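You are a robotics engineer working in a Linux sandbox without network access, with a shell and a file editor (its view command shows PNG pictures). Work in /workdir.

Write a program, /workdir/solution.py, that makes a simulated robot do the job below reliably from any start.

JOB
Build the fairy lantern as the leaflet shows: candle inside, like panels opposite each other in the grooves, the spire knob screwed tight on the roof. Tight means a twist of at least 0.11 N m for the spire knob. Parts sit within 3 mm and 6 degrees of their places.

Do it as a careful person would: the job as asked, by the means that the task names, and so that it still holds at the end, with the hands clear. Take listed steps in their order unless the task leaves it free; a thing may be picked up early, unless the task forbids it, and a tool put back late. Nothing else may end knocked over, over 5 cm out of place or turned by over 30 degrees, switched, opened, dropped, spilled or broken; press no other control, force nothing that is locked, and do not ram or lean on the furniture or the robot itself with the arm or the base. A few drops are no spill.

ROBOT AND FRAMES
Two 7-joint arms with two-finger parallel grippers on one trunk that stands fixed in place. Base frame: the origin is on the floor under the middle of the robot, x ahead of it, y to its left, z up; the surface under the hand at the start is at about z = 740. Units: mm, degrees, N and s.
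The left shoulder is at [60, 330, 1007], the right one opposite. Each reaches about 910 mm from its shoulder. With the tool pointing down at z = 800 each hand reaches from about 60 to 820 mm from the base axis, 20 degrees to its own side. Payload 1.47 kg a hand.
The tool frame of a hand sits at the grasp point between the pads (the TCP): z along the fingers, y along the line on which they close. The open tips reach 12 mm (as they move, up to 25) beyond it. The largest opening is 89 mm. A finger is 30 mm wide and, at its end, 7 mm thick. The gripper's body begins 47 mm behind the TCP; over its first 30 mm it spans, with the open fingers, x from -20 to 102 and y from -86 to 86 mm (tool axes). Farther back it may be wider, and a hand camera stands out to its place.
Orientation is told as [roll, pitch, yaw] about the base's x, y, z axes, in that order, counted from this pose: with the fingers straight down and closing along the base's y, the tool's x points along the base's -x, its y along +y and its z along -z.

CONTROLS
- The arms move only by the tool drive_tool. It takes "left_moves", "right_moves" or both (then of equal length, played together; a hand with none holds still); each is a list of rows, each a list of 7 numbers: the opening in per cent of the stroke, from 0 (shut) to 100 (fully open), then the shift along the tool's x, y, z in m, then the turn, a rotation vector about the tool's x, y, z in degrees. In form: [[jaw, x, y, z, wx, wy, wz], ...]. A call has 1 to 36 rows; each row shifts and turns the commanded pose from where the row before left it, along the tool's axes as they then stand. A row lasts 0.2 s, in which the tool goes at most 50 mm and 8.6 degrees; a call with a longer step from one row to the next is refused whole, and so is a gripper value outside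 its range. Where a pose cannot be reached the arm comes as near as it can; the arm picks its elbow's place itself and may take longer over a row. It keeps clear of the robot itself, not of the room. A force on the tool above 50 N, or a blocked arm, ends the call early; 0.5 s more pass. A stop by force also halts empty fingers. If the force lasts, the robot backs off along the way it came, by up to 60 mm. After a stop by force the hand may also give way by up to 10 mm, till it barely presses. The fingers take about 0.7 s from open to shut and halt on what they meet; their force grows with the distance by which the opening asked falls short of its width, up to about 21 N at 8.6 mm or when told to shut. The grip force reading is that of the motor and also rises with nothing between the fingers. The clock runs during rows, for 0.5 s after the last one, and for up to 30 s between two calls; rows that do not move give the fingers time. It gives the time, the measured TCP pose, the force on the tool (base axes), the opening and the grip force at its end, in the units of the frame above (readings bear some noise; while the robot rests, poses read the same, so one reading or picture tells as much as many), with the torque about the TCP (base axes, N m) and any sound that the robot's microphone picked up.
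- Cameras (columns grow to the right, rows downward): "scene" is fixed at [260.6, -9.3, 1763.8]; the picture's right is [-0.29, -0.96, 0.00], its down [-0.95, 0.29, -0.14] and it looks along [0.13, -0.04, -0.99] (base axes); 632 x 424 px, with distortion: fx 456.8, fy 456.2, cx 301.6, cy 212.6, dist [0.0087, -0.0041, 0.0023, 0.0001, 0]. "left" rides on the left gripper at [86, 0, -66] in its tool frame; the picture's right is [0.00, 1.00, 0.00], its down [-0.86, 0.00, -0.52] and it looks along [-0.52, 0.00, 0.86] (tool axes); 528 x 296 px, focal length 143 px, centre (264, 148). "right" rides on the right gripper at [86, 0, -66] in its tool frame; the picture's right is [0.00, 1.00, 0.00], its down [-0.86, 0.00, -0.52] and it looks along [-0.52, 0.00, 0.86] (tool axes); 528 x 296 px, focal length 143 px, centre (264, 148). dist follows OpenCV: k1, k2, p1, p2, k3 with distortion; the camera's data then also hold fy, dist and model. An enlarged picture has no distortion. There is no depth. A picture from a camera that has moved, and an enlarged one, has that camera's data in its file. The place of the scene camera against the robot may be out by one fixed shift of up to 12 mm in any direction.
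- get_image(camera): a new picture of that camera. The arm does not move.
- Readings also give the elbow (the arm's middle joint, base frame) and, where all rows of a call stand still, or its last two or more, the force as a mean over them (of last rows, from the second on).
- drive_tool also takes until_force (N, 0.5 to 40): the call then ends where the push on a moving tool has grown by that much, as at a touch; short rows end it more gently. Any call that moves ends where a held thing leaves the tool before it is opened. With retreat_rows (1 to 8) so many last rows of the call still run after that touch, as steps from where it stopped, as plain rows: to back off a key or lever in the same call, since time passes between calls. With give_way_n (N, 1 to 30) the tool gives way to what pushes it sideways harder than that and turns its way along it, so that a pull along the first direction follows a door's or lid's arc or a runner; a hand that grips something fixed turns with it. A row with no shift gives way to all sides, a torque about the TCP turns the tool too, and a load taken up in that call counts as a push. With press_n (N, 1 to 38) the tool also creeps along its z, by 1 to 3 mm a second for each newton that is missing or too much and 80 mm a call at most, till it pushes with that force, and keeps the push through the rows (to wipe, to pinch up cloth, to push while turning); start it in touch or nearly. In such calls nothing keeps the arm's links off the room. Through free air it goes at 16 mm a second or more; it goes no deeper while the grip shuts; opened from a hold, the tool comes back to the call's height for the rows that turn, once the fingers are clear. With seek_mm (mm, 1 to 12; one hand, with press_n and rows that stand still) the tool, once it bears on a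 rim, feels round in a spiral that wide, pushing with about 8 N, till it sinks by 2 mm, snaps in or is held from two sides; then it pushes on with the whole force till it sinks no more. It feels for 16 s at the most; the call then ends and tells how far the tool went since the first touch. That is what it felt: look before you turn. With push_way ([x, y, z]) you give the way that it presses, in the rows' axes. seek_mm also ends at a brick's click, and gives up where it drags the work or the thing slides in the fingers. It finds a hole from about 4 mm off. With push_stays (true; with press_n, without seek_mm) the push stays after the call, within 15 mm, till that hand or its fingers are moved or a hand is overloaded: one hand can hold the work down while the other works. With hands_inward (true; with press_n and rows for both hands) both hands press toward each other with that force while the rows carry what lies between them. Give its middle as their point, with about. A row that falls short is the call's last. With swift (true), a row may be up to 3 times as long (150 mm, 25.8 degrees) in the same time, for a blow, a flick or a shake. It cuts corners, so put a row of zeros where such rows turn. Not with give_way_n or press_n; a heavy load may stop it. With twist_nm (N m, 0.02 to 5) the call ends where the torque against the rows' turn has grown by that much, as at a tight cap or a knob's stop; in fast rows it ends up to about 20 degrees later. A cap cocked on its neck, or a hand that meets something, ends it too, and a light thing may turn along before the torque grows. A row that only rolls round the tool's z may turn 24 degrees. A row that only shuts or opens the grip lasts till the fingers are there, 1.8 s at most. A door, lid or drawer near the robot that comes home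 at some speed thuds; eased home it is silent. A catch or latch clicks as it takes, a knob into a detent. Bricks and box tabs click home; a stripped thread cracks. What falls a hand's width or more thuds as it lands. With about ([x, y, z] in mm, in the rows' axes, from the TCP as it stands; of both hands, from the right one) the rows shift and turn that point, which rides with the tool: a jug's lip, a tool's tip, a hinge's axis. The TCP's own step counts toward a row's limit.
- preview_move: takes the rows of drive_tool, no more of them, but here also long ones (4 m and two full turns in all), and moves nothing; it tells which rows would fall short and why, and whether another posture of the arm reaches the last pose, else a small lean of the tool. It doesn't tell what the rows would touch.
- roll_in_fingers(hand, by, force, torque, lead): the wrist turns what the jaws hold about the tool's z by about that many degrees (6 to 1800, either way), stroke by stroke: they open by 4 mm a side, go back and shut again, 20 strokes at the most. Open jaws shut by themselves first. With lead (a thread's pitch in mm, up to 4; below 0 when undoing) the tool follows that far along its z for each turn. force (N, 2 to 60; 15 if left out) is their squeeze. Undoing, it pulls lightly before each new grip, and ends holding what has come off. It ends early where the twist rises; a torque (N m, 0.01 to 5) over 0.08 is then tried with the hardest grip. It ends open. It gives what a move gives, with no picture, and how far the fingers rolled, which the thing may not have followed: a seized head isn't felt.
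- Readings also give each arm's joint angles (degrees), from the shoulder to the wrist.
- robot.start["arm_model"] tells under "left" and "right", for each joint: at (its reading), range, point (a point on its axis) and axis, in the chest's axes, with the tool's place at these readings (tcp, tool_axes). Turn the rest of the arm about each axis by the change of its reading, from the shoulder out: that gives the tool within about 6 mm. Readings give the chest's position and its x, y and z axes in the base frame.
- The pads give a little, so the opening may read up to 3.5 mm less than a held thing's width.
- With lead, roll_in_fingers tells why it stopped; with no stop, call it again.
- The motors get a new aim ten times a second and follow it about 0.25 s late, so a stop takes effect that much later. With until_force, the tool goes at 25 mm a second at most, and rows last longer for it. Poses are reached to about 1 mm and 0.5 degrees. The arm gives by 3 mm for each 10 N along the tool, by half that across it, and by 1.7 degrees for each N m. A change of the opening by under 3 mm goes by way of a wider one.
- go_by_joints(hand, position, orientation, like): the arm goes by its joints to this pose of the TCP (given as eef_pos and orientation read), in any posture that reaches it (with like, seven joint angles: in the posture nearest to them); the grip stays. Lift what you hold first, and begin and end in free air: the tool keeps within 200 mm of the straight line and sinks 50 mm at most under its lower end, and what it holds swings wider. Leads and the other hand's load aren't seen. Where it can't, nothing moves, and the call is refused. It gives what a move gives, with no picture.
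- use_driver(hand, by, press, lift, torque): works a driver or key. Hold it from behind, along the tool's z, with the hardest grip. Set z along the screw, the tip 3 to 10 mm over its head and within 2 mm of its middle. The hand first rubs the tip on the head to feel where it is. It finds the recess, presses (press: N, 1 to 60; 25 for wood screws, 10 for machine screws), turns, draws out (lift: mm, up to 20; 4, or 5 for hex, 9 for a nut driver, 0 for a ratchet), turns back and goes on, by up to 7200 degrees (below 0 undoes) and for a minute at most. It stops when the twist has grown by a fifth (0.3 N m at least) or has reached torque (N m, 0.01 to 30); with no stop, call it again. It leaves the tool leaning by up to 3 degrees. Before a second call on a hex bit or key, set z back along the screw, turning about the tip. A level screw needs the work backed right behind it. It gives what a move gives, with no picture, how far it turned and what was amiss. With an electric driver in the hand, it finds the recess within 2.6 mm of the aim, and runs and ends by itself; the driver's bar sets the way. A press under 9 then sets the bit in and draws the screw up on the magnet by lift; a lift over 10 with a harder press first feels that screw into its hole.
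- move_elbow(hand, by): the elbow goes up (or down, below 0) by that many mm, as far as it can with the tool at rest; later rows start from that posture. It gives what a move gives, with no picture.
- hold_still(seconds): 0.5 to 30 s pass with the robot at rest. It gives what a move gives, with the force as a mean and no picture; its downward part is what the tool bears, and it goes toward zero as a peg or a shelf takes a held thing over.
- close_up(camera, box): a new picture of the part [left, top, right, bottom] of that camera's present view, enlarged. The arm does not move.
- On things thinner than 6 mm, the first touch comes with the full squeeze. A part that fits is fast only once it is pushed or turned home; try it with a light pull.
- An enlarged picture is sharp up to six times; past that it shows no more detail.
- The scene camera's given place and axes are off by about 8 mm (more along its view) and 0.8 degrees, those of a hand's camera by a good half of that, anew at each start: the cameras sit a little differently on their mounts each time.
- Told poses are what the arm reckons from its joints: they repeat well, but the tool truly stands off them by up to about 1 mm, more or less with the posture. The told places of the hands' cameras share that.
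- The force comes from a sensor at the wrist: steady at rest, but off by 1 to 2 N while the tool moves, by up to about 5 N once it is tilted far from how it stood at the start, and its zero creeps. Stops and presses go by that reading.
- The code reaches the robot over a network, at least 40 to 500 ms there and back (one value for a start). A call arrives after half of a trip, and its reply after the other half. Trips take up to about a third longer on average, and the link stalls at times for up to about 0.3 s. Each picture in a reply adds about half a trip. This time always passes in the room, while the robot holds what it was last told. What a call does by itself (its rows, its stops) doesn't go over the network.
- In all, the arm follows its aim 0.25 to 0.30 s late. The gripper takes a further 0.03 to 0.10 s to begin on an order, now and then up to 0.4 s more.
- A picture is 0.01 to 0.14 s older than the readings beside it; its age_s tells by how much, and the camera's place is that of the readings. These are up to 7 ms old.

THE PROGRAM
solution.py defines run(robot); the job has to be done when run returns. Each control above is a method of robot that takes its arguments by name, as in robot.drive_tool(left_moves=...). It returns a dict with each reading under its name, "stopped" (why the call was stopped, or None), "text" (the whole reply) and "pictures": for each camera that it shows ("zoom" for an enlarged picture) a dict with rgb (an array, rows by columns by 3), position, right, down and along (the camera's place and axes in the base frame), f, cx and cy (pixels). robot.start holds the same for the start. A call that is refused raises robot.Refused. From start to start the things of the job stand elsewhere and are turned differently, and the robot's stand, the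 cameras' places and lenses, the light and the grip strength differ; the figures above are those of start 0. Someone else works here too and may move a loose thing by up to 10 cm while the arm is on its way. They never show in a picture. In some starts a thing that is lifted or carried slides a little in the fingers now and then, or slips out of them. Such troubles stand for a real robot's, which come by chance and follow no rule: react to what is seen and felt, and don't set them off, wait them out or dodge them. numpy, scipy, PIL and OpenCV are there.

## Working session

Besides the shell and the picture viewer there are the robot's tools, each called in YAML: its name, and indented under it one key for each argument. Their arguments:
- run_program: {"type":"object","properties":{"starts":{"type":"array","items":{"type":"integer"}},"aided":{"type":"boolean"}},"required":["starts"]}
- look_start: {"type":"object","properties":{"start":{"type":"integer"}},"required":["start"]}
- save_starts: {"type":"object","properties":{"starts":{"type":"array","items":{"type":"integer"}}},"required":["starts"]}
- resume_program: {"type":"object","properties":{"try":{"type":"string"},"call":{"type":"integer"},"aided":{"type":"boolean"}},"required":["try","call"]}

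Start 0 reads:
t: 0.0
left_eef_pos: [414.9, 205.2, 1039.5]
left_orientation: [0.0, 0.0, 0.0]
left_wrist_force: [0.0, 0.0, 0.0]
left_moment: [0.0, 0.0, 0.0]
left_opening: 88.8
left_finger_force: 0.0
left_joint angles: [38.2, -20.8, -15.9, 124.9, -5.8, 75.3, -155.3]
left_elbow: [24.0, 377.0, 1299.1]
right_eef_pos: [428.6, -175.6, 1055.0]
right_orientation: [0.0, -0.1, 0.0]
right_wrist_force: [0.0, 0.0, 0.0]
right_moment: [0.0, 0.0, 0.0]
right_opening: 88.8
right_finger_force: 0.0
right_joint angles: [83.8, -26.5, -49.4, 117.8, -20.2, 80.8, -139.1]
right_elbow: [88.9, -434.1, 1284.1]
chest position: [-0.2, -0.2, 1007.0]
chest axes: [[1.0, 0.0004, 0.0], [-0.0004, 1.0, 0.0], [0.0, 0.0, 1.0]]
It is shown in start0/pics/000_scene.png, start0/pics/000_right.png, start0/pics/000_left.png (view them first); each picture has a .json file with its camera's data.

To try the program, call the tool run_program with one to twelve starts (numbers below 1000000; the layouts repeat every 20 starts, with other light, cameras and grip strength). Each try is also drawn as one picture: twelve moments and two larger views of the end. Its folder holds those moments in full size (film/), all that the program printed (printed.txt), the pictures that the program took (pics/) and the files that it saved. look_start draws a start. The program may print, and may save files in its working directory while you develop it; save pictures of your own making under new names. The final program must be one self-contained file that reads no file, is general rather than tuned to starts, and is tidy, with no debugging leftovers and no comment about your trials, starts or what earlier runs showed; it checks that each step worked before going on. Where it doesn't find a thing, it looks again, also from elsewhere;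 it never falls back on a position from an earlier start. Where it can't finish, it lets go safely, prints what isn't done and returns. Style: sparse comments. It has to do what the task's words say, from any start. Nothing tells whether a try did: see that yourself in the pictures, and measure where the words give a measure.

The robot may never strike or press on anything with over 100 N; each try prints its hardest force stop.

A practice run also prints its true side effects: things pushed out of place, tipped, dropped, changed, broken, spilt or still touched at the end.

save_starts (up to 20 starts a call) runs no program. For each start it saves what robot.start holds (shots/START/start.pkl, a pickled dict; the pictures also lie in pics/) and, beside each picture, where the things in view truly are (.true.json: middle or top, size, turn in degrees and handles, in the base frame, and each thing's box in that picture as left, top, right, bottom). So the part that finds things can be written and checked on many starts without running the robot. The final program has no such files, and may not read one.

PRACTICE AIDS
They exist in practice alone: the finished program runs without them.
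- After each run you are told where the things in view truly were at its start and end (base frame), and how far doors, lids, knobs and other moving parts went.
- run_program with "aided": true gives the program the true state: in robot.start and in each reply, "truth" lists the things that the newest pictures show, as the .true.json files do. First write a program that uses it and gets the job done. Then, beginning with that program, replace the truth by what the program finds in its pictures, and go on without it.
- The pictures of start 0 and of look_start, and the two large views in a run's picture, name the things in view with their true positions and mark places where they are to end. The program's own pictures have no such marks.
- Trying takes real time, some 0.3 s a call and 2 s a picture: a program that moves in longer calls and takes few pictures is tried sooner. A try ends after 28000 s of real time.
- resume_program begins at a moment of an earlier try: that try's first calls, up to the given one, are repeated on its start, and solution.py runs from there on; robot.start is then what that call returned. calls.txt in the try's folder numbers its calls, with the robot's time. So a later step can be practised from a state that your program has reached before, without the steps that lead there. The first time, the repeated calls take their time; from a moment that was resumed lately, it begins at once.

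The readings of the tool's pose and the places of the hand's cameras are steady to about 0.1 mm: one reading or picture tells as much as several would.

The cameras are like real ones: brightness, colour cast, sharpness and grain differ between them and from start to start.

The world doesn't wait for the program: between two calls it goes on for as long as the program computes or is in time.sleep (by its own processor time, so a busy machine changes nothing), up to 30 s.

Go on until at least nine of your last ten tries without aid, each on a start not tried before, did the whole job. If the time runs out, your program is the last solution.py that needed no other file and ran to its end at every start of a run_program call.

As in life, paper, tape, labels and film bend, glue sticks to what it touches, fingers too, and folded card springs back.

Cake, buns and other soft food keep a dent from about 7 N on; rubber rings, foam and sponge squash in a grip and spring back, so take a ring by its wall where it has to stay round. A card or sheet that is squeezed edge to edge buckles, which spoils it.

```bash
cd /workdir; ls -laR . | head -60; nproc; free -g; python3 -c "import numpy, scipy, cv2, PIL; print(numpy.__version__, scipy.__version__, cv2.__version__, PIL.__version__)"; for f in start0/pics/*.json; do echo $f; cat $f; echo; done
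```

```text
.:
total 16
drwxr-xr-x  4 agent agent 4096 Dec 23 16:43 .
drwxr-xr-x 22 root  root  4096 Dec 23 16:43 ..
drwxr-xr-x  2 agent agent 4096 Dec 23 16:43 pics
drwxr-xr-x  3 agent agent 4096 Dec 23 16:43 start0

./pics:
total 8
drwxr-xr-x 2 agent agent 4096 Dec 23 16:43 .
drwxr-xr-x 4 agent agent 4096 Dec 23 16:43 ..

./start0:
total 12
drwxr-xr-x 3 agent agent 4096 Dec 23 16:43 .
drwxr-xr-x 4 agent agent 4096 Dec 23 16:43 ..
drwxr-xr-x 2 agent agent 4096 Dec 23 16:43 pics

./start0/pics:
total 876
drwxr-xr-x 2 agent agent   4096 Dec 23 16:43 .
drwxr-xr-x 3 agent agent   4096 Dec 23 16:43 ..
-rw-r--r-- 1 agent agent    192 Jan  1  1970 000_left.json
-rw-r--r-- 1 agent agent 234995 Jan  1  1970 000_left.png
-rw-r--r-- 1 agent agent    195 Jan  1  1970 000_right.json
-rw-r--r-- 1 agent agent 240629 Jan  1  1970 000_right.png
-rw-r--r-- 1 agent agent    273 Jan  1  1970 000_scene.json
-rw-r--r-- 1 agent agent 395131 Jan  1  1970 000_scene.png
2
               total        used        free      shared  buff/cache   available
Mem:               3           0           3           0           0           3
Swap:              0           0           0
2.3.5 1.16.1 4.12.0 12.3.0
start0/pics/000_left.json
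{"position": [328.1, 204.2, 1105.8], "right": [0.0003, 1.0, 0.0001], "down": [0.856, -0.0003, 0.5171], "along": [0.5171, -0.0001, -0.856], "f": 143.0, "cx": 264.0, "cy": 148.0, "age_s": 0.027}
start0/pics/000_right.json
{"position": [343.3, -175.7, 1120.0], "right": [-0.0002, 1.0, -0.001], "down": [0.8549, 0.0007, 0.5188], "along": [0.5188, -0.0008, -0.8549], "f": 143.0, "cx": 264.0, "cy": 148.0, "age_s": 0.049}
start0/pics/000_scene.json
{"position": [260.6, -9.3, 1763.8], "right": [-0.2908, -0.9568, 0.0], "down": [-0.9479, 0.2881, -0.1361], "along": [0.1302, -0.0396, -0.9907], "f": 456.8, "cx": 301.6, "cy": 212.6, "fy": 456.2, "dist": [0.0087, -0.0041, 0.0023, 0.0001, 0], "model": "radial", "age_s": 0.07}
```

View /workdir/start0/pics/000_scene.png

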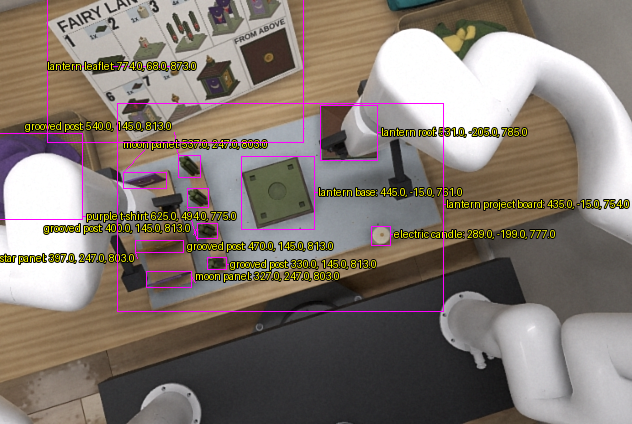

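View /workdir/start0/pics/000_right.png

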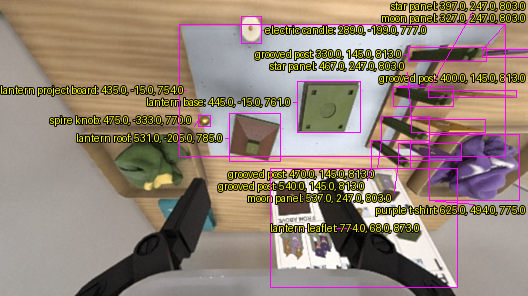

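View /workdir/start0/pics/000_left.png

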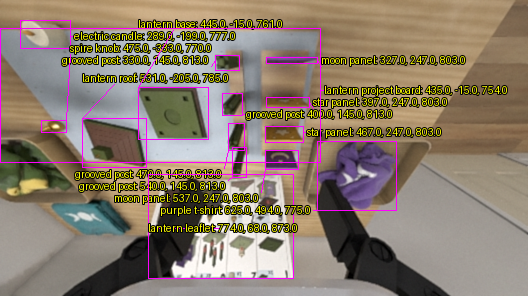

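save_starts:
  starts: [0,1,2,3,4,5,6,7,8,9,10,11,12,13,14,15,16,17,18,19]

```text
shots/0: start.pkl, pics/000_scene.true.json, pics/000_right.true.json, pics/000_left.true.json
shots/1: start.pkl, pics/000_scene.true.json, pics/000_right.true.json, pics/000_left.true.json
shots/2: start.pkl, pics/000_scene.true.json, pics/000_right.true.json, pics/000_left.true.json
shots/3: start.pkl, pics/000_scene.true.json, pics/000_right.true.json, pics/000_left.true.json
shots/4: start.pkl, pics/000_scene.true.json, pics/000_right.true.json, pics/000_left.true.json
shots/5: start.pkl, pics/000_scene.true.json, pics/000_right.true.json, pics/000_left.true.json
shots/6: start.pkl, pics/000_scene.true.json, pics/000_right.true.json, pics/000_left.true.json
shots/7: start.pkl, pics/000_scene.true.json, pics/000_right.true.json, pics/000_left.true.json
shots/8: start.pkl, pics/000_scene.true.json, pics/000_right.true.json, pics/000_left.true.json
shots/9: start.pkl, pics/000_scene.true.json, pics/000_right.true.json, pics/000_left.true.json
shots/10: start.pkl, pics/000_scene.true.json, pics/000_right.true.json, pics/000_left.true.json
shots/11: start.pkl, pics/000_scene.true.json, pics/000_right.true.json, pics/000_left.true.json
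shots/12: start.pkl, pics/000_scene.true.json, pics/000_right.true.json, pics/000_left.true.json
shots/13: start.pkl, pics/000_scene.true.json, pics/000_right.true.json, pics/000_left.true.json
shots/14: start.pkl, pics/000_scene.true.json, pics/000_right.true.json, pics/000_left.true.json
shots/15: start.pkl, pics/000_scene.true.json, pics/000_right.true.json, pics/000_left.true.json
shots/16: start.pkl, pics/000_scene.true.json, pics/000_right.true.json, pics/000_left.true.json
shots/17: start.pkl, pics/000_scene.true.json, pics/000_right.true.json, pics/000_left.true.json
shots/18: start.pkl, pics/000_scene.true.json, pics/000_right.true.json, pics/000_left.true.json
shots/19: start.pkl, pics/000_scene.true.json, pics/000_right.true.json, pics/000_left.true.json
```

```bash
cd /workdir; ls -R shots | head -40; cat shots/0/pics/*scene*.true.json
```

```text
shots:
0
1
10
11
12
13
14
15
16
17
18
19
2
3
4
5
6
7
8
9

shots/0:
pics
start.pkl

shots/0/pics:
000_left.json
000_left.png
000_left.true.json
000_right.json
000_right.png
000_right.true.json
000_scene.json
000_scene.png
000_scene.true.json

shots/1:
pics
start.pkl
{"time_s": 0.0, "things": [{"name": "electric candle", "centre": [289.0, -199.0, 777.0], "size": [37.0, 37.0, 53.0], "yaw": -52.0, "tilt": 0, "foot_top_z": [751.0, 804.0], "box": [371, 226, 390, 245]}, {"name": "grooved post", "centre": [330.0, 145.0, 813.0], "size": [18.0, 18.0, 120.0], "yaw": -90.0, "tilt": 0, "foot_top_z": [753.0, 873.0], "box": [207, 257, 226, 269]}, {"name": "grooved post", "centre": [400.0, 145.0, 813.0], "size": [18.0, 18.0, 120.0], "yaw": -90.0, "tilt": 0, "foot_top_z": [753.0, 873.0], "box": [197, 223, 217, 238]}, {"name": "grooved post", "centre": [470.0, 145.0, 813.0], "size": [18.0, 18.0, 120.0], "yaw": -90.0, "tilt": 0, "foot_top_z":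 [753.0, 873.0], "box": [187, 188, 208, 207]}, {"name": "grooved post", "centre": [540.0, 145.0, 813.0], "size": [18.0, 18.0, 120.0], "yaw": -90.0, "tilt": 0, "foot_top_z": [753.0, 873.0], "box": [178, 155, 200, 177]}, {"name": "moon panel", "centre": [327.0, 247.0, 803.0], "size": [75.0, 3.0, 99.0], "yaw": -90.0, "tilt": 3, "foot_top_z": [754.0, 853.0], "box": [146, 271, 191, 287]}, {"name": "star panel", "centre": [397.0, 247.0, 803.0], "size": [75.0, 3.0, 99.0], "yaw": -90.0, "tilt": 3, "foot_top_z": [754.0, 853.0], "box": [135, 240, 183, 252]}, {"name": "moon panel", "centre": [537.0, 247.0, 803.0], "size": [75.0, 3.0, 99.0], "yaw": -90.0, "tilt": 3, "foot_top_z": [754.0, 853.0], "box": [123, 172, 166, 188]}, {"name": "star panel", "centre": [467.0, 247.0, 803.0], "size": [75.0, 3.0, 99.0], "yaw": -90.0, "tilt": 3, "foot_top_z": [754.0, 853.0]}, {"name": "lantern roof", "centre": [531.0, -205.0, 785.0], "size": [122.0, 122.0, 68.0], "yaw": 75.0, "tilt": 0, "foot_top_z": [751.0, 819.0], "box": [320, 105, 377, 160]}, {"name": "spire knob", "centre": [475.0, -333.0, 770.0], "size": [27.0, 27.0, 38.0], "yaw": -38.0, "tilt": 0, "foot_top_z": [751.0, 789.0]}, {"name": "lantern base", "centre": [445.0, -15.0, 761.0], "size": [130.0, 130.0, 20.0], "yaw": -90.0, "tilt": 0, "foot_top_z": [751.0, 771.0], "box": [241, 156, 314, 229]}, {"name": "lantern project board", "centre": [435.0, -15.0, 754.0], "size": [660.0, 320.0, 29.0], "yaw": -90.0, "tilt": 0, "foot_top_z": [740.0, 769.0], "box": [117, 103, 443, 311]}, {"name": "lantern leaflet", "centre": [774.0, 68.0, 873.0], "size": [420.0, 193.0, 265.0], "yaw": -82.0, "tilt": 0, "foot_top_z": [740.0, 1005.0], "box": [47, -9, 303, 142]}, {"name": "purple t-shirt", "centre": [625.0, 494.0, 775.0], "corners": [[518.0, 465.0, 750.0],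 [645.0, 380.0, 757.0], [714.0, 490.0, 770.0], [584.0, 600.0, 746.0]], "top_z": 840.0, "own_corners": [[668.0, 494.0, 745.0], [625.0, 510.0, 745.0], [576.0, 574.0, 745.0], [635.0, 388.0, 747.0]], "lies_open": 0.2, "neck": [574.0, 470.0, 745.0], "box": [-20, 133, 82, 219]}]}
```

```bash
cd /workdir; cat > dump.py <<'E'
import json,glob,pickle
for s in range(20):
    th={}
    for c in ['scene','left','right']:
        for t in json.load(open(f'shots/{s}/pics/000_{c}.true.json'))['things']:
            if 'centre' in t: th[(t['name'],tuple(t['centre']))]=t
    d=pickle.load(open(f'shots/{s}/start.pkl','rb'))
    print('---',s,d['left_eef_pos'],d['right_eef_pos'],d['pictures']['scene']['position'], d['chest position'] if 'chest position' in d else '')
    for k in sorted(th):
        t=th[k]; print('  ',t['name'],t['centre'],t.get('size'),t.get('yaw'),t.get('tilt'),t.get('foot_top_z'))
print(d.keys()); print(d['text']); print(d['arm_model'])
E
python3 dump.py > dump.txt; head -75 dump.txt; tail -32 dump.txt
python3 -c "
from PIL import Image
for k in range(2):
    M=Image.new('RGB',(632*3,424*4))
    for i in range(10):
        M.paste(Image.open(f'shots/{k*10+i}/pics/000_scene.png'),((i%3)*632,(i//3)*424))
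    M.save(f'pics/m{k}.png')
"
```

```text
--- 0 [414.9, 205.2, 1039.5] [428.6, -175.6, 1055.0] [ 260.6   -9.3 1763.8] [-0.2, -0.2, 1007.0]
   electric candle [289.0, -199.0, 777.0] [37.0, 37.0, 53.0] -52.0 0 [751.0, 804.0]
   grooved post [330.0, 145.0, 813.0] [18.0, 18.0, 120.0] -90.0 0 [753.0, 873.0]
   grooved post [400.0, 145.0, 813.0] [18.0, 18.0, 120.0] -90.0 0 [753.0, 873.0]
   grooved post [470.0, 145.0, 813.0] [18.0, 18.0, 120.0] -90.0 0 [753.0, 873.0]
   grooved post [540.0, 145.0, 813.0] [18.0, 18.0, 120.0] -90.0 0 [753.0, 873.0]
   lantern base [445.0, -15.0, 761.0] [130.0, 130.0, 20.0] -90.0 0 [751.0, 771.0]
   lantern leaflet [774.0, 68.0, 873.0] [420.0, 193.0, 265.0] -82.0 0 [740.0, 1005.0]
   lantern project board [435.0, -15.0, 754.0] [660.0, 320.0, 29.0] -90.0 0 [740.0, 769.0]
   lantern roof [531.0, -205.0, 785.0] [122.0, 122.0, 68.0] 75.0 0 [751.0, 819.0]
   moon panel [327.0, 247.0, 803.0] [75.0, 3.0, 99.0] -90.0 3 [754.0, 853.0]
   moon panel [537.0, 247.0, 803.0] [75.0, 3.0, 99.0] -90.0 3 [754.0, 853.0]
   purple t-shirt [625.0, 494.0, 775.0] None None None None
   spire knob [475.0, -333.0, 770.0] [27.0, 27.0, 38.0] -38.0 0 [751.0, 789.0]
   star panel [397.0, 247.0, 803.0] [75.0, 3.0, 99.0] -90.0 3 [754.0, 853.0]
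   star panel [467.0, 247.0, 803.0] [75.0, 3.0, 99.0] -90.0 3 [754.0, 853.0]
--- 1 [359.7, 290.6, 1101.3] [462.5, -21.8, 1019.3] [ 156.2  795.7 1376.2] [-0.0, -0.0, 1006.8]
   electric candle [387.0, -58.0, 777.0] [37.0, 37.0, 53.0] 41.0 0 [751.0, 804.0]
   grooved post [430.0, 245.0, 813.0] [18.0, 18.0, 120.0] -90.0 0 [753.0, 873.0]
   grooved post [500.0, 245.0, 813.0] [18.0, 18.0, 120.0] -90.0 0 [753.0, 873.0]
   grooved post [570.0, 245.0, 813.0] [18.0, 18.0, 120.0] -90.0 0 [753.0, 873.0]
   grooved post [640.0, 245.0, 813.0] [18.0, 18.0, 120.0] -90.0 0 [753.0, 873.0]
   lantern base [545.0, 85.0, 761.0] [130.0, 130.0, 20.0] -90.0 0 [751.0, 771.0]
   lantern leaflet [831.0, 1.0, 873.0] [420.0, 193.0, 265.0] -90.0 0 [740.0, 1005.0]
   lantern project board [535.0, 85.0, 754.0] [660.0, 320.0, 29.0] -90.0 0 [740.0, 769.0]
   lantern roof [634.0, -69.0, 785.0] [122.0, 122.0, 68.0] 89.0 0 [751.0, 819.0]
   moon panel [427.0, 347.0, 803.0] [75.0, 3.0, 99.0] -90.0 3 [754.0, 853.0]
   moon panel [637.0, 347.0, 803.0] [75.0, 3.0, 99.0] -90.0 3 [754.0, 853.0]
   spire knob [358.0, 110.0, 759.0] [27.0, 27.0, 38.0] -145.0 0 [740.0, 778.0]
   star panel [497.0, 347.0, 803.0] [75.0, 3.0, 99.0] -90.0 3 [754.0, 853.0]
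   star panel [567.0, 347.0, 803.0] [75.0, 3.0, 99.0] -90.0 3 [754.0, 853.0]
--- 2 [468.5, 318.9, 992.4] [438.3, -148.6, 996.5] [  -4.5  728.3 1157.1] [0.1, -0.1, 1007.0]
   electric candle [299.0, 29.0, 777.0] [37.0, 37.0, 53.0] -106.0 0 [751.0, 804.0]
   grooved post [330.0, 95.0, 813.0] [18.0, 18.0, 120.0] -90.0 0 [753.0, 873.0]
   grooved post [400.0, 95.0, 813.0] [18.0, 18.0, 120.0] -90.0 0 [753.0, 873.0]
   grooved post [470.0, 95.0, 813.0] [18.0, 18.0, 120.0] -90.0 0 [753.0, 873.0]
   grooved post [540.0, 95.0, 813.0] [18.0, 18.0, 120.0] -90.0 0 [753.0, 873.0]
   lantern base [445.0, -65.0, 761.0] [130.0, 130.0, 20.0] -90.0 0 [751.0, 771.0]
   lantern leaflet [766.0, -50.0, 873.0] [420.0, 193.0, 265.0] -75.0 0 [740.0, 1005.0]
   lantern project board [435.0, -65.0, 754.0] [660.0, 320.0, 29.0] -90.0 0 [740.0, 769.0]
   lantern roof [472.0, -247.0, 785.0] [122.0, 122.0, 68.0] 8.0 0 [751.0, 819.0]
   moon panel [327.0, 197.0, 803.0] [75.0, 3.0, 99.0] -90.0 3 [754.0, 853.0]
   moon panel [537.0, 197.0, 803.0] [75.0, 3.0, 99.0] -90.0 3 [754.0, 853.0]
   purple t-shirt [625.0, 444.0, 775.0] None None None None
   shirt basket [620.0, 440.0, 765.0] [290.0, 250.0, 50.0] -90.0 0 [740.0, 790.0]
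   spire knob [362.0, -234.0, 770.0] [27.0, 27.0, 38.0] 146.0 0 [751.0, 789.0]
   star panel [397.0, 197.0, 803.0] [75.0, 3.0, 99.0] -90.0 3 [754.0, 853.0]
   star panel [467.0, 197.0, 803.0] [75.0, 3.0, 99.0] -90.0 3 [754.0, 853.0]
--- 3 [406.7, 220.1, 1033.0] [367.9, -135.4, 1084.1] [ 186.1 -169.6 1724.5] [-0.0, -0.1, 1007.0]
   electric candle [308.0, -177.0, 777.0] [37.0, 37.0, 53.0] -80.0 0 [751.0, 804.0]
   grooved post [330.0, 95.0, 813.0] [18.0, 18.0, 120.0] -90.0 0 [753.0, 873.0]
   grooved post [400.0, 95.0, 813.0] [18.0, 18.0, 120.0] -90.0 0 [753.0, 873.0]
   grooved post [470.0, 95.0, 813.0] [18.0, 18.0, 120.0] -90.0 0 [753.0, 873.0]
   grooved post [540.0, 95.0, 813.0] [18.0, 18.0, 120.0] -90.0 0 [753.0, 873.0]
   lantern base [445.0, -65.0, 761.0] [130.0, 130.0, 20.0] -90.0 0 [751.0, 771.0]
   lantern project board [435.0, -65.0, 754.0] [660.0, 320.0, 29.0] -90.0 0 [740.0, 769.0]
   lantern roof [460.0, -337.0, 785.0] [122.0, 122.0, 68.0] 103.0 0 [751.0, 819.0]
   moon panel [327.0, 197.0, 803.0] [75.0, 3.0, 99.0] -90.0 3 [754.0, 853.0]
   moon panel [537.0, 197.0, 803.0] [75.0, 3.0, 99.0] -90.0 3 [754.0, 853.0]
   purple t-shirt [625.0, 444.0, 775.0] None None None None
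   shirt basket [620.0, 440.0, 765.0] [290.0, 250.0, 50.0] -90.0 0 [740.0, 790.0]
   spire knob [258.0, -158.0, 759.0] [27.0, 27.0, 38.0] 14.0 0 [740.0, 778.0]
   star panel [397.0, 197.0, 803.0] [75.0, 3.0, 99.0] -90.0 3 [754.0, 853.0]
   star panel [467.0, 197.0, 803.0] [75.0, 3.0, 99.0] -90.0 3 [754.0, 853.0]
--- 4 [391.4, 399.0, 1046.8] [507.5, -78.5, 1071.4] [-114.5  616.5 1453. ] [-0.1, 0.1, 1007.0]
   electric candle [246.0, 47.0, 766.0] [37.0, 37.0, 53.0] 179.0 0 [740.0, 793.0]
   grooved post [330.0, 195.0, 813.0] [18.0, 18.0, 120.0] -90.0 0 [753.0, 873.0]
   grooved post [400.0, 195.0, 813.0] [18.0, 18.0, 120.0] -90.0 0 [753.0, 873.0]
   grooved post [470.0, 195.0, 813.0] [18.0, 18.0, 120.0] -90.0 0 [753.0, 873.0]
   grooved post [540.0, 195.0, 813.0] [18.0, 18.0, 120.0] -90.0 0 [753.0, 873.0]
   lantern base [445.0, 35.0, 761.0] [130.0, 130.0, 20.0] -90.0 0 [751.0, 771.0]
   lantern leaflet [776.0, -42.0, 873.0] [420.0, 193.0, 265.0] -85.0 0 [740.0, 1005.0]
   lantern project board [435.0, 35.0, 754.0] [660.0, 320.0, 29.0] -90.0 0 [740.0, 769.0]
   lantern roof [537.0, -210.0, 785.0] [122.0, 122.0, 68.0] 46.0 0 [751.0, 819.0]
   moon panel [327.0, 297.0, 803.0] [75.0, 3.0, 99.0] -90.0 3 [754.0, 853.0]
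   lantern base [495.0, -15.0, 761.0] [130.0, 130.0, 20.0] -90.0 0 [751.0, 771.0]
   lantern leaflet [790.0, 110.0, 873.0] [420.0, 193.0, 265.0] -90.0 0 [740.0, 1005.0]
   lantern project board [485.0, -15.0, 754.0] [660.0, 320.0, 29.0] -90.0 0 [740.0, 769.0]
   lantern roof [484.0, -274.0, 785.0] [122.0, 122.0, 68.0] -6.0 0 [751.0, 819.0]
   moon panel [377.0, 247.0, 803.0] [75.0, 3.0, 99.0] -90.0 3 [754.0, 853.0]
   moon panel [587.0, 247.0, 803.0] [75.0, 3.0, 99.0] -90.0 3 [754.0, 853.0]
   purple t-shirt [675.0, 494.0, 775.0] None None None None
   shirt basket [670.0, 490.0, 765.0] [290.0, 250.0, 50.0] -90.0 0 [740.0, 790.0]
   spire knob [446.0, -145.0, 770.0] [27.0, 27.0, 38.0] -179.0 0 [751.0, 789.0]
   star panel [447.0, 247.0, 803.0] [75.0, 3.0, 99.0] -90.0 3 [754.0, 853.0]
   star panel [517.0, 247.0, 803.0] [75.0, 3.0, 99.0] -90.0 3 [754.0, 853.0]
dict_keys(['stopped', 'text', 't', 'left_eef_pos', 'left_orientation', 'left_wrist_force', 'left_moment', 'left_opening', 'left_finger_force', 'left_joint angles', 'left_elbow', 'right_eef_pos', 'right_orientation', 'right_wrist_force', 'right_moment', 'right_opening', 'right_finger_force', 'right_joint angles', 'right_elbow', 'chest position', 'chest axes', 'pictures', 'arm_model'])
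t: 0.0
left_eef_pos: [455.3, 389.4, 1008.6]
left_orientation: [0.0, -0.1, 0.0]
left_wrist_force: [0.0, 0.0, 0.0]
left_moment: [0.0, 0.0, 0.0]
left_opening: 88.8
left_finger_force: 0.0
left_joint angles: [-60.7, -22.1, 45.4, 125.0, 16.5, 71.6, 157.2]
left_elbow: [55.1, 245.0, 1292.1]
right_eef_pos: [459.2, -56.8, 1002.7]
right_orientation: [0.0, 0.0, 0.0]
right_wrist_force: [0.0, 0.0, 0.0]
right_moment: [0.0, 0.0, 0.0]
right_opening: 88.8
right_finger_force: 0.0
right_joint angles: [29.1, 1.4, 5.3, 109.3, -0.2, 69.2, -145.5]
right_elbow: [110.0, -297.1, 1298.9]
chest position: [0.0, 0.1, 1006.9]
chest axes: [[1.0, 0.0004, 0.0], [-0.0004, 1.0, 0.0], [0.0, 0.0, 1.0]]
{'left': {'at': [-60.72, -22.14, 45.44, 124.96, 16.47, 71.65, 157.24], 'range': [[-175.0, 175.0], [-116.0, 118.0], [-175.0, 175.0], [-3.0, 181.0], [-175.0, 175.0], [-95.0, 178.0], [-175.0, 175.0]], 'point': [[60.0, 330.0, 0.0], [60.0, 330.0, 0.0], [6.0, 233.7, 271.4], [55.3, 245.2, 285.3], [385.2, 359.8, 248.3], [385.2, 359.8, 248.3], [455.3, 389.2, 151.4]], 'axis': [[0.0, 0.0, -1.0], [-0.8723, 0.489, 0.0], [0.1843, 0.3287, -0.9263], [-0.2893, 0.9188, 0.2685], [-0.8754, -0.3675, 0.314], [-0.3873, 0.922, -0.0007], [-0.0011, 0.0003, 1.0]], 'slides': [False, False, False, False, False, False, False], 'tcp': [455.5, 389.2, 1.6], 'tool_axes': [[-1.0, -0.0004, -0.0011], [-0.0004, 1.0, -0.0003], [0.0011, -0.0003, -1.0]]}, 'right': {'at': [29.08, 1.45, 5.35, 109.35, -0.16, 69.19, -145.54], 'range': [[-175.0, 175.0], [-116.0, 118.0], [-175.0, 175.0], [-3.0, 181.0], [-175.0, 175.0], [-95.0, 178.0], [-175.0, 175.0]], 'point': [[60.0, -330.0, 0.0], [60.0, -330.0, 0.0], [66.5, -326.4, 292.9], [109.8, -296.7, 291.6], [396.5, -100.0, 242.5], [396.5, -100.0, 242.5], [459.2, -57.0, 145.5]], 'axis': [[0.0, 0.0, 1.0], [-0.4861, 0.8739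, 0.0], [0.0221, 0.0123, 0.9997], [-0.5654, 0.8248, 0.0024], [0.7706, 0.5292, -0.355], [-0.5662, 0.8243, -0.0002], [0.0003, 0.0, -1.0]], 'slides': [False, False, False, False, False, False, False], 'tcp': [459.2, -57.0, -4.3], 'tool_axes': [[-1.0, -0.0005, -0.0003], [-0.0005, 1.0, 0.0], [0.0003, 0.0, -1.0]]}}
```

View /workdir/pics/m0.png

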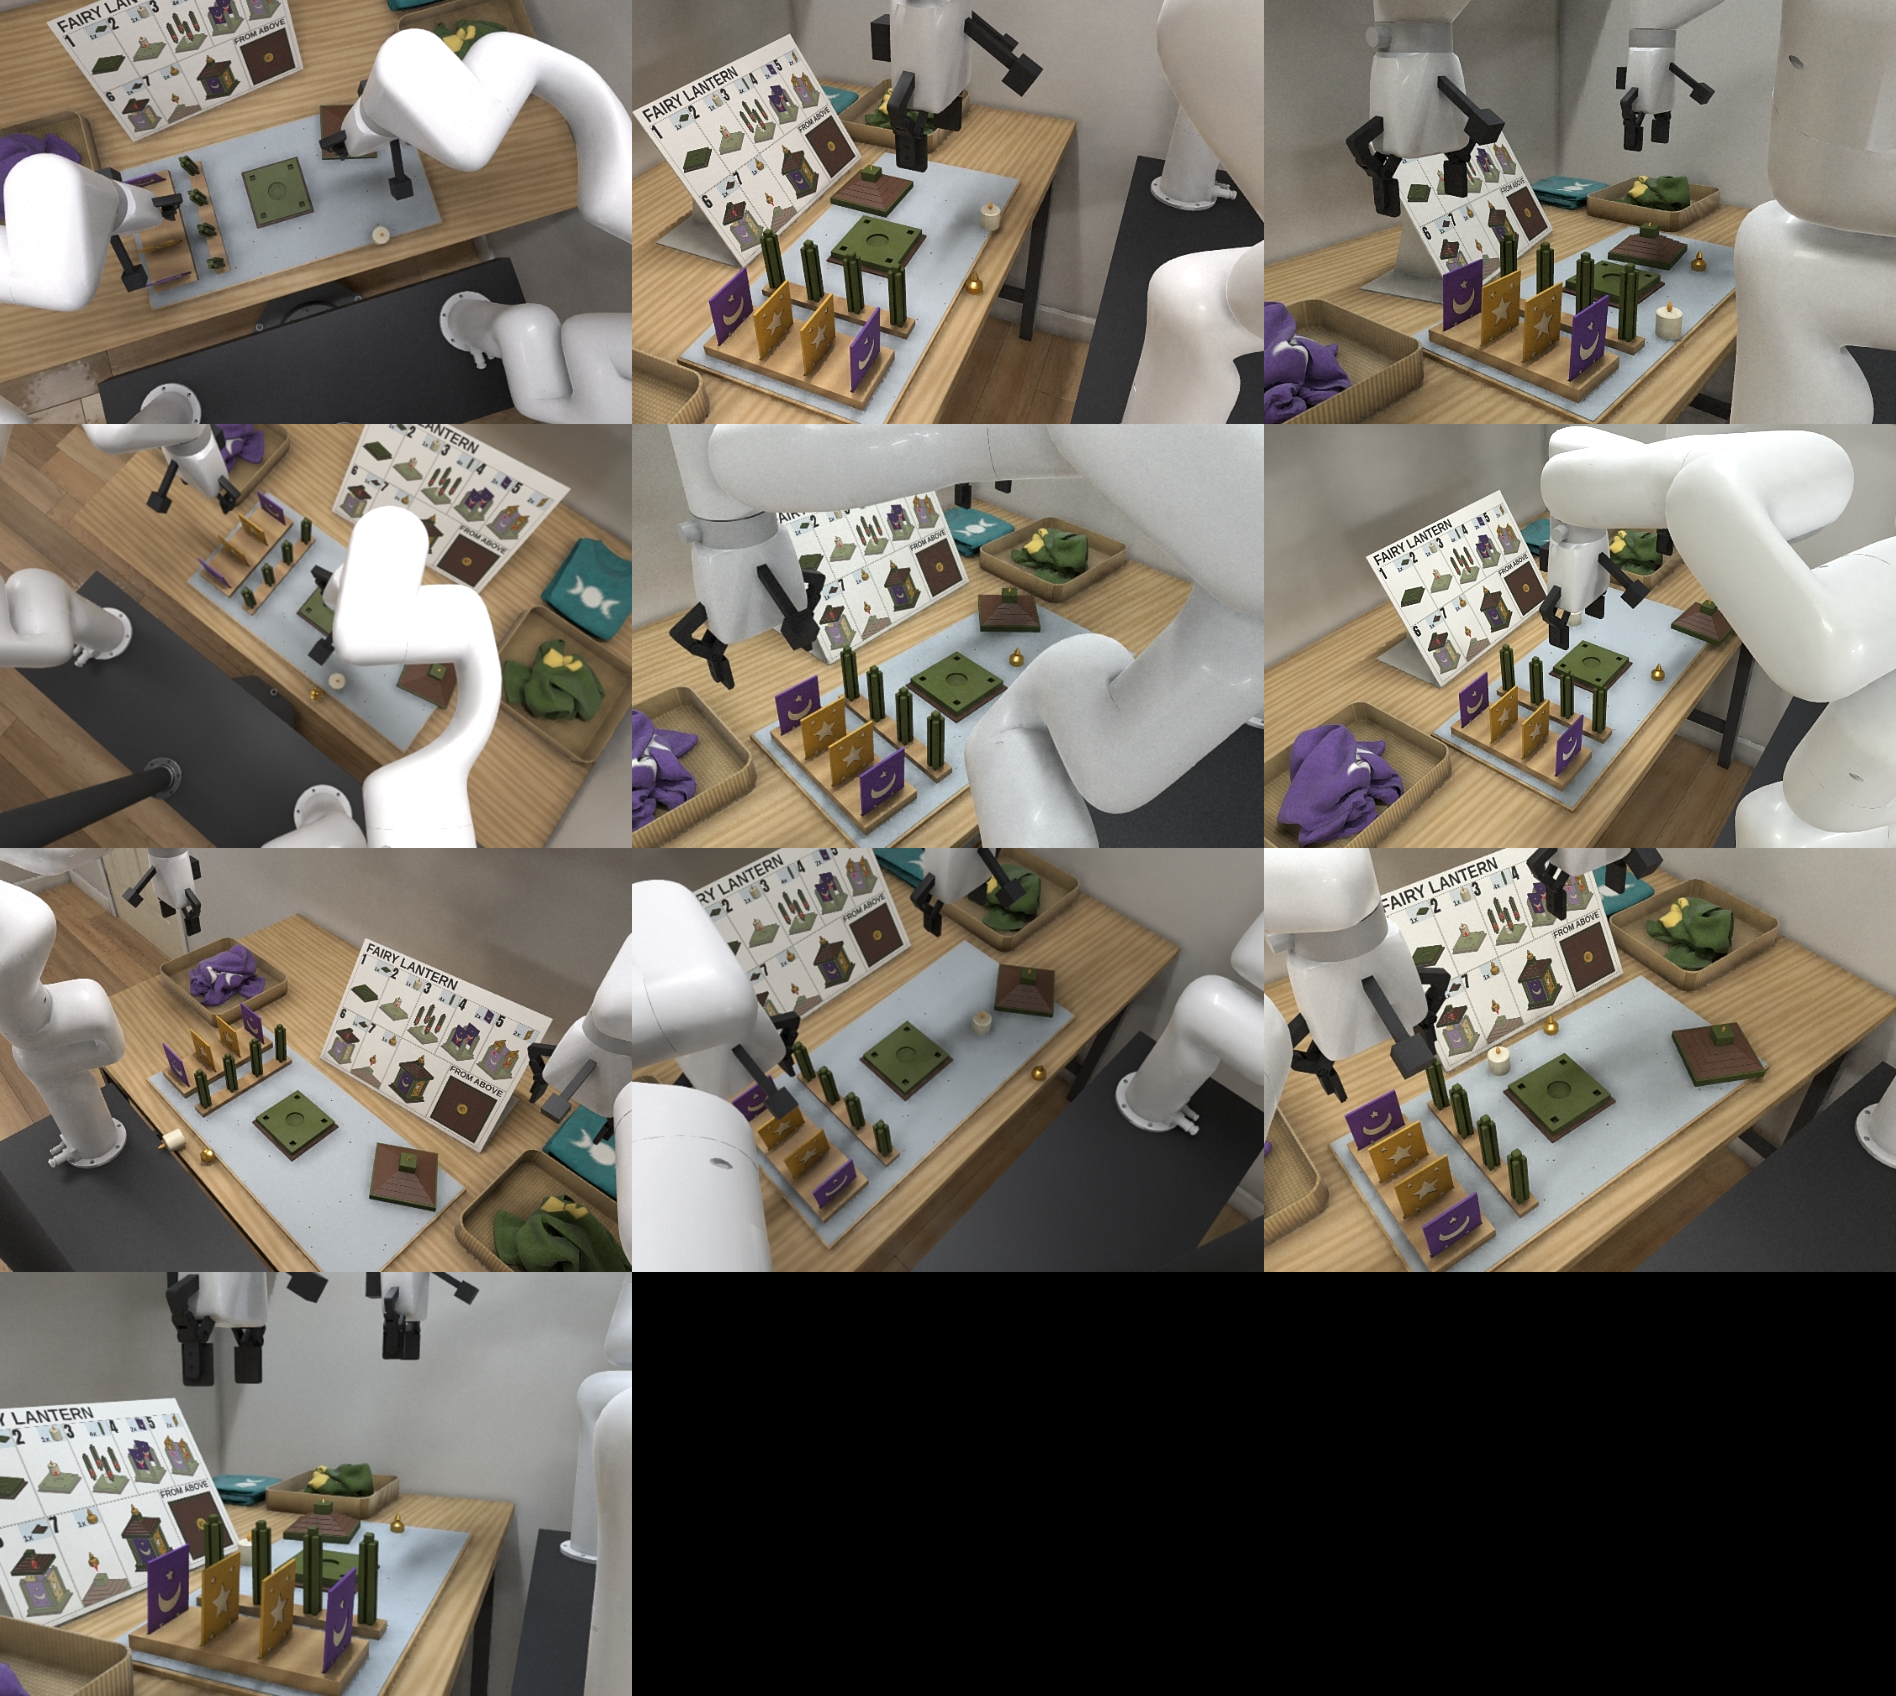

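```bash
cd /workdir; cat > dump2.py <<'E'
import json,glob,pickle
for s in range(20):
    th={}
    for c in ['scene','left','right']:
        for t in json.load(open(f'shots/{s}/pics/000_{c}.true.json'))['things']:
            if 'centre' in t: th[(t['name'],tuple(t['centre']))]=t
    d=pickle.load(open(f'shots/{s}/start.pkl','rb'))
    o=f'{s:2d} '
    for n in ['lantern base','electric candle','lantern roof','spire knob','lantern leaflet']:
        for k in th:
            if k[0]==n:
                t=th[k]; o+=f"{n.split()[-1]} {[int(v) for v in t['centre']]} y{int(t['yaw'])} t{t['tilt']} | "
    o+=''.join(k[0][0] for k in sorted([k for k in th if 'panel' in k[0]],key=lambda k:k[1][0]))
    o+=' '+str(set((th[k]['yaw'],th[k]['tilt']) for k in th if 'post' in k[0] or 'panel' in k[0]))
    print(o)
    print('     ',d['left_eef_pos'],d['right_eef_pos'])
E
python3 dump2.py
```

```text
 0 base [445, -15, 761] y-90 t0 | candle [289, -199, 777] y-52 t0 | roof [531, -205, 785] y75 t0 | knob [475, -333, 770] y-38 t0 | leaflet [774, 68, 873] y-82 t0 | mssm {(-90.0, 3), (-90.0, 0)}
      [414.9, 205.2, 1039.5] [428.6, -175.6, 1055.0]
 1 base [545, 85, 761] y-90 t0 | candle [387, -58, 777] y41 t0 | roof [634, -69, 785] y89 t0 | knob [358, 110, 759] y-145 t0 | leaflet [831, 1, 873] y-90 t0 | mssm {(-90.0, 3), (-90.0, 0)}
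      [359.7, 290.6, 1101.3] [462.5, -21.8, 1019.3]
 2 base [445, -65, 761] y-90 t0 | candle [299, 29, 777] y-106 t0 | roof [472, -247, 785] y8 t0 | knob [362, -234, 770] y146 t0 | leaflet [766, -50, 873] y-75 t0 | mssm {(-90.0, 3), (-90.0, 0)}
      [468.5, 318.9, 992.4] [438.3, -148.6, 996.5]
 3 base [445, -65, 761] y-90 t0 | candle [308, -177, 777] y-80 t0 | roof [460, -337, 785] y103 t0 | knob [258, -158, 759] y14 t0 | mssm {(-90.0, 3), (-90.0, 0)}
      [406.7, 220.1, 1033.0] [367.9, -135.4, 1084.1]
 4 base [445, 35, 761] y-90 t0 | candle [246, 47, 766] y179 t0 | roof [537, -210, 785] y46 t0 | knob [418, -98, 770] y-9 t0 | leaflet [776, -42, 873] y-85 t0 | mssm {(-90.0, 3), (-90.0, 0)}
      [391.4, 399.0, 1046.8] [507.5, -78.5, 1071.4]
 5 base [545, -65, 761] y-90 t0 | candle [676, -198, 777] y93 t0 | roof [407, -359, 785] y86 t0 | knob [414, -117, 770] y80 t0 | mssm {(-90.0, 3), (-90.0, 0)}
      [430.2, 171.1, 1039.0] [430.1, -171.7, 1044.8]
 6 candle [172, 216, 758] y83 t90 | roof [471, -150, 785] y126 t0 | knob [206, 141, 762] y-121 t35 | mssm {(-90.0, 3), (-90.0, 0)}
      [420.2, 484.1, 1054.4] [549.7, -330.2, 1054.1]
 7 base [445, -65, 761] y-90 t0 | candle [394, -226, 777] y-172 t0 | roof [393, -366, 785] y-54 t0 | knob [244, -227, 759] y-175 t0 | leaflet [769, -85, 873] y-91 t0 | mssm {(-90.0, 3), (-90.0, 0)}
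      [408.1, 218.5, 1036.2] [431.6, -166.7, 1068.5]
 8 base [445, 35, 761] y-90 t0 | candle [558, 73, 777] y99 t0 | roof [348, -236, 785] y152 t0 | knob [576, -51, 770] y95 t0 | leaflet [714, -61, 873] y-88 t0 | mssm {(-90.0, 3), (-90.0, 0)}
      [388.9, 303.4, 1060.3] [462.2, -23.8, 1091.7]
 9 base [445, -15, 761] y-90 t0 | candle [579, -19, 777] y-86 t0 | roof [535, -227, 785] y-172 t0 | knob [409, -294, 770] y-180 t0 | leaflet [764, 94, 873] y-98 t0 | mssm {(-90.0, 3), (-90.0, 0)}
      [455.8, 245.8, 1055.2] [369.3, -130.7, 1084.2]
10 base [395, 35, 761] y-90 t0 | candle [291, 67, 777] y-149 t0 | roof [460, -215, 785] y-164 t0 | knob [293, -275, 770] y-54 t0 | leaflet [724, 17, 873] y-81 t0 | mssm {(-90.0, 3), (-90.0, 0)}
      [504.0, 382.0, 1021.6] [462.2, -23.3, 1038.1]
11 base [445, -115, 761] y-90 t0 | candle [553, -150, 777] y96 t0 | roof [345, -422, 785] y-97 t0 | knob [320, -152, 770] y178 t0 | leaflet [755, -179, 873] y-89 t0 | mssm {(-90.0, 3), (-90.0, 0)}
      [436.8, 153.8, 1028.5] [438.8, -148.1, 1002.1]
12 base [545, -65, 761] y-90 t0 | candle [327, 103, 758] y-88 t90 | roof [580, -340, 785] y175 t0 | knob [652, -152, 770] y-128 t0 | mssm {(-90.0, 3), (-90.0, 0)}
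      [419.8, 195.8, 1052.5] [438.2, -150.2, 994.7]
13 base [495, 35, 761] y-90 t0 | candle [303, 31, 766] y122 t0 | roof [504, -165, 785] y140 t0 | knob [290, -165, 759] y-99 t0 | leaflet [801, -74, 873] y-92 t0 | mssm {(-90.0, 3), (-90.0, 0)}
      [267.2, 672.7, 1041.8] [462.6, -11.9, 1007.3]
14 base [445, -115, 761] y-90 t0 | candle [296, -220, 777] y-30 t0 | roof [457, -302, 785] y47 t0 | knob [292, -307, 770] y121 t0 | leaflet [770, -72, 873] y-84 t0 | mssm {(-90.0, 3), (-90.0, 0)}
      [430.9, 169.3, 1037.7] [421.0, -192.1, 1084.0]
15 base [445, -15, 761] y-90 t0 | candle [250, 37, 771] y-63 t19 | roof [552, -167, 785] y89 t0 | knob [463, -269, 770] y156 t0 | leaflet [752, 30, 873] y-83 t0 | mssm {(-90.0, 3), (-90.0, 0)}
      [386.9, 254.1, 1086.1] [454.1, -86.4, 1007.4]
16 base [545, -115, 761] y-90 t0 | candle [327, -96, 758] y-87 t91 | roof [621, -359, 785] y-116 t0 | knob [356, -260, 762] y-95 t35 | mssm {(-90.0, 3), (-90.0, 0)}
      [440.3, 143.4, 1020.6] [350.7, -173.9, 1099.1]
17 base [445, 35, 761] y-90 t0 | candle [501, -67, 777] y91 t0 | roof [454, -170, 785] y-80 t0 | knob [352, -92, 770] y-147 t0 | leaflet [729, 86, 873] y-90 t0 | mssm {(-90.0, 3), (-90.0, 0)}
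      [440.9, 413.2, 1051.7] [507.2, -86.8, 1026.0]
18 base [545, -15, 761] y-90 t0 | candle [388, 34, 777] y-39 t0 | roof [474, -182, 785] y30 t0 | knob [436, -298, 770] y-106 t0 | mssm {(-90.0, 3), (-90.0, 0)}
      [408.2, 217.8, 1061.3] [376.8, -106.2, 1099.8]
19 base [495, -15, 761] y-90 t0 | candle [381, 83, 777] y179 t0 | roof [484, -274, 785] y-6 t0 | knob [446, -145, 770] y-179 t0 | leaflet [790, 110, 873] y-90 t0 | mssm {(-90.0, 3), (-90.0, 0)}
      [455.3, 389.4, 1008.6] [459.2, -56.8, 1002.7]
```

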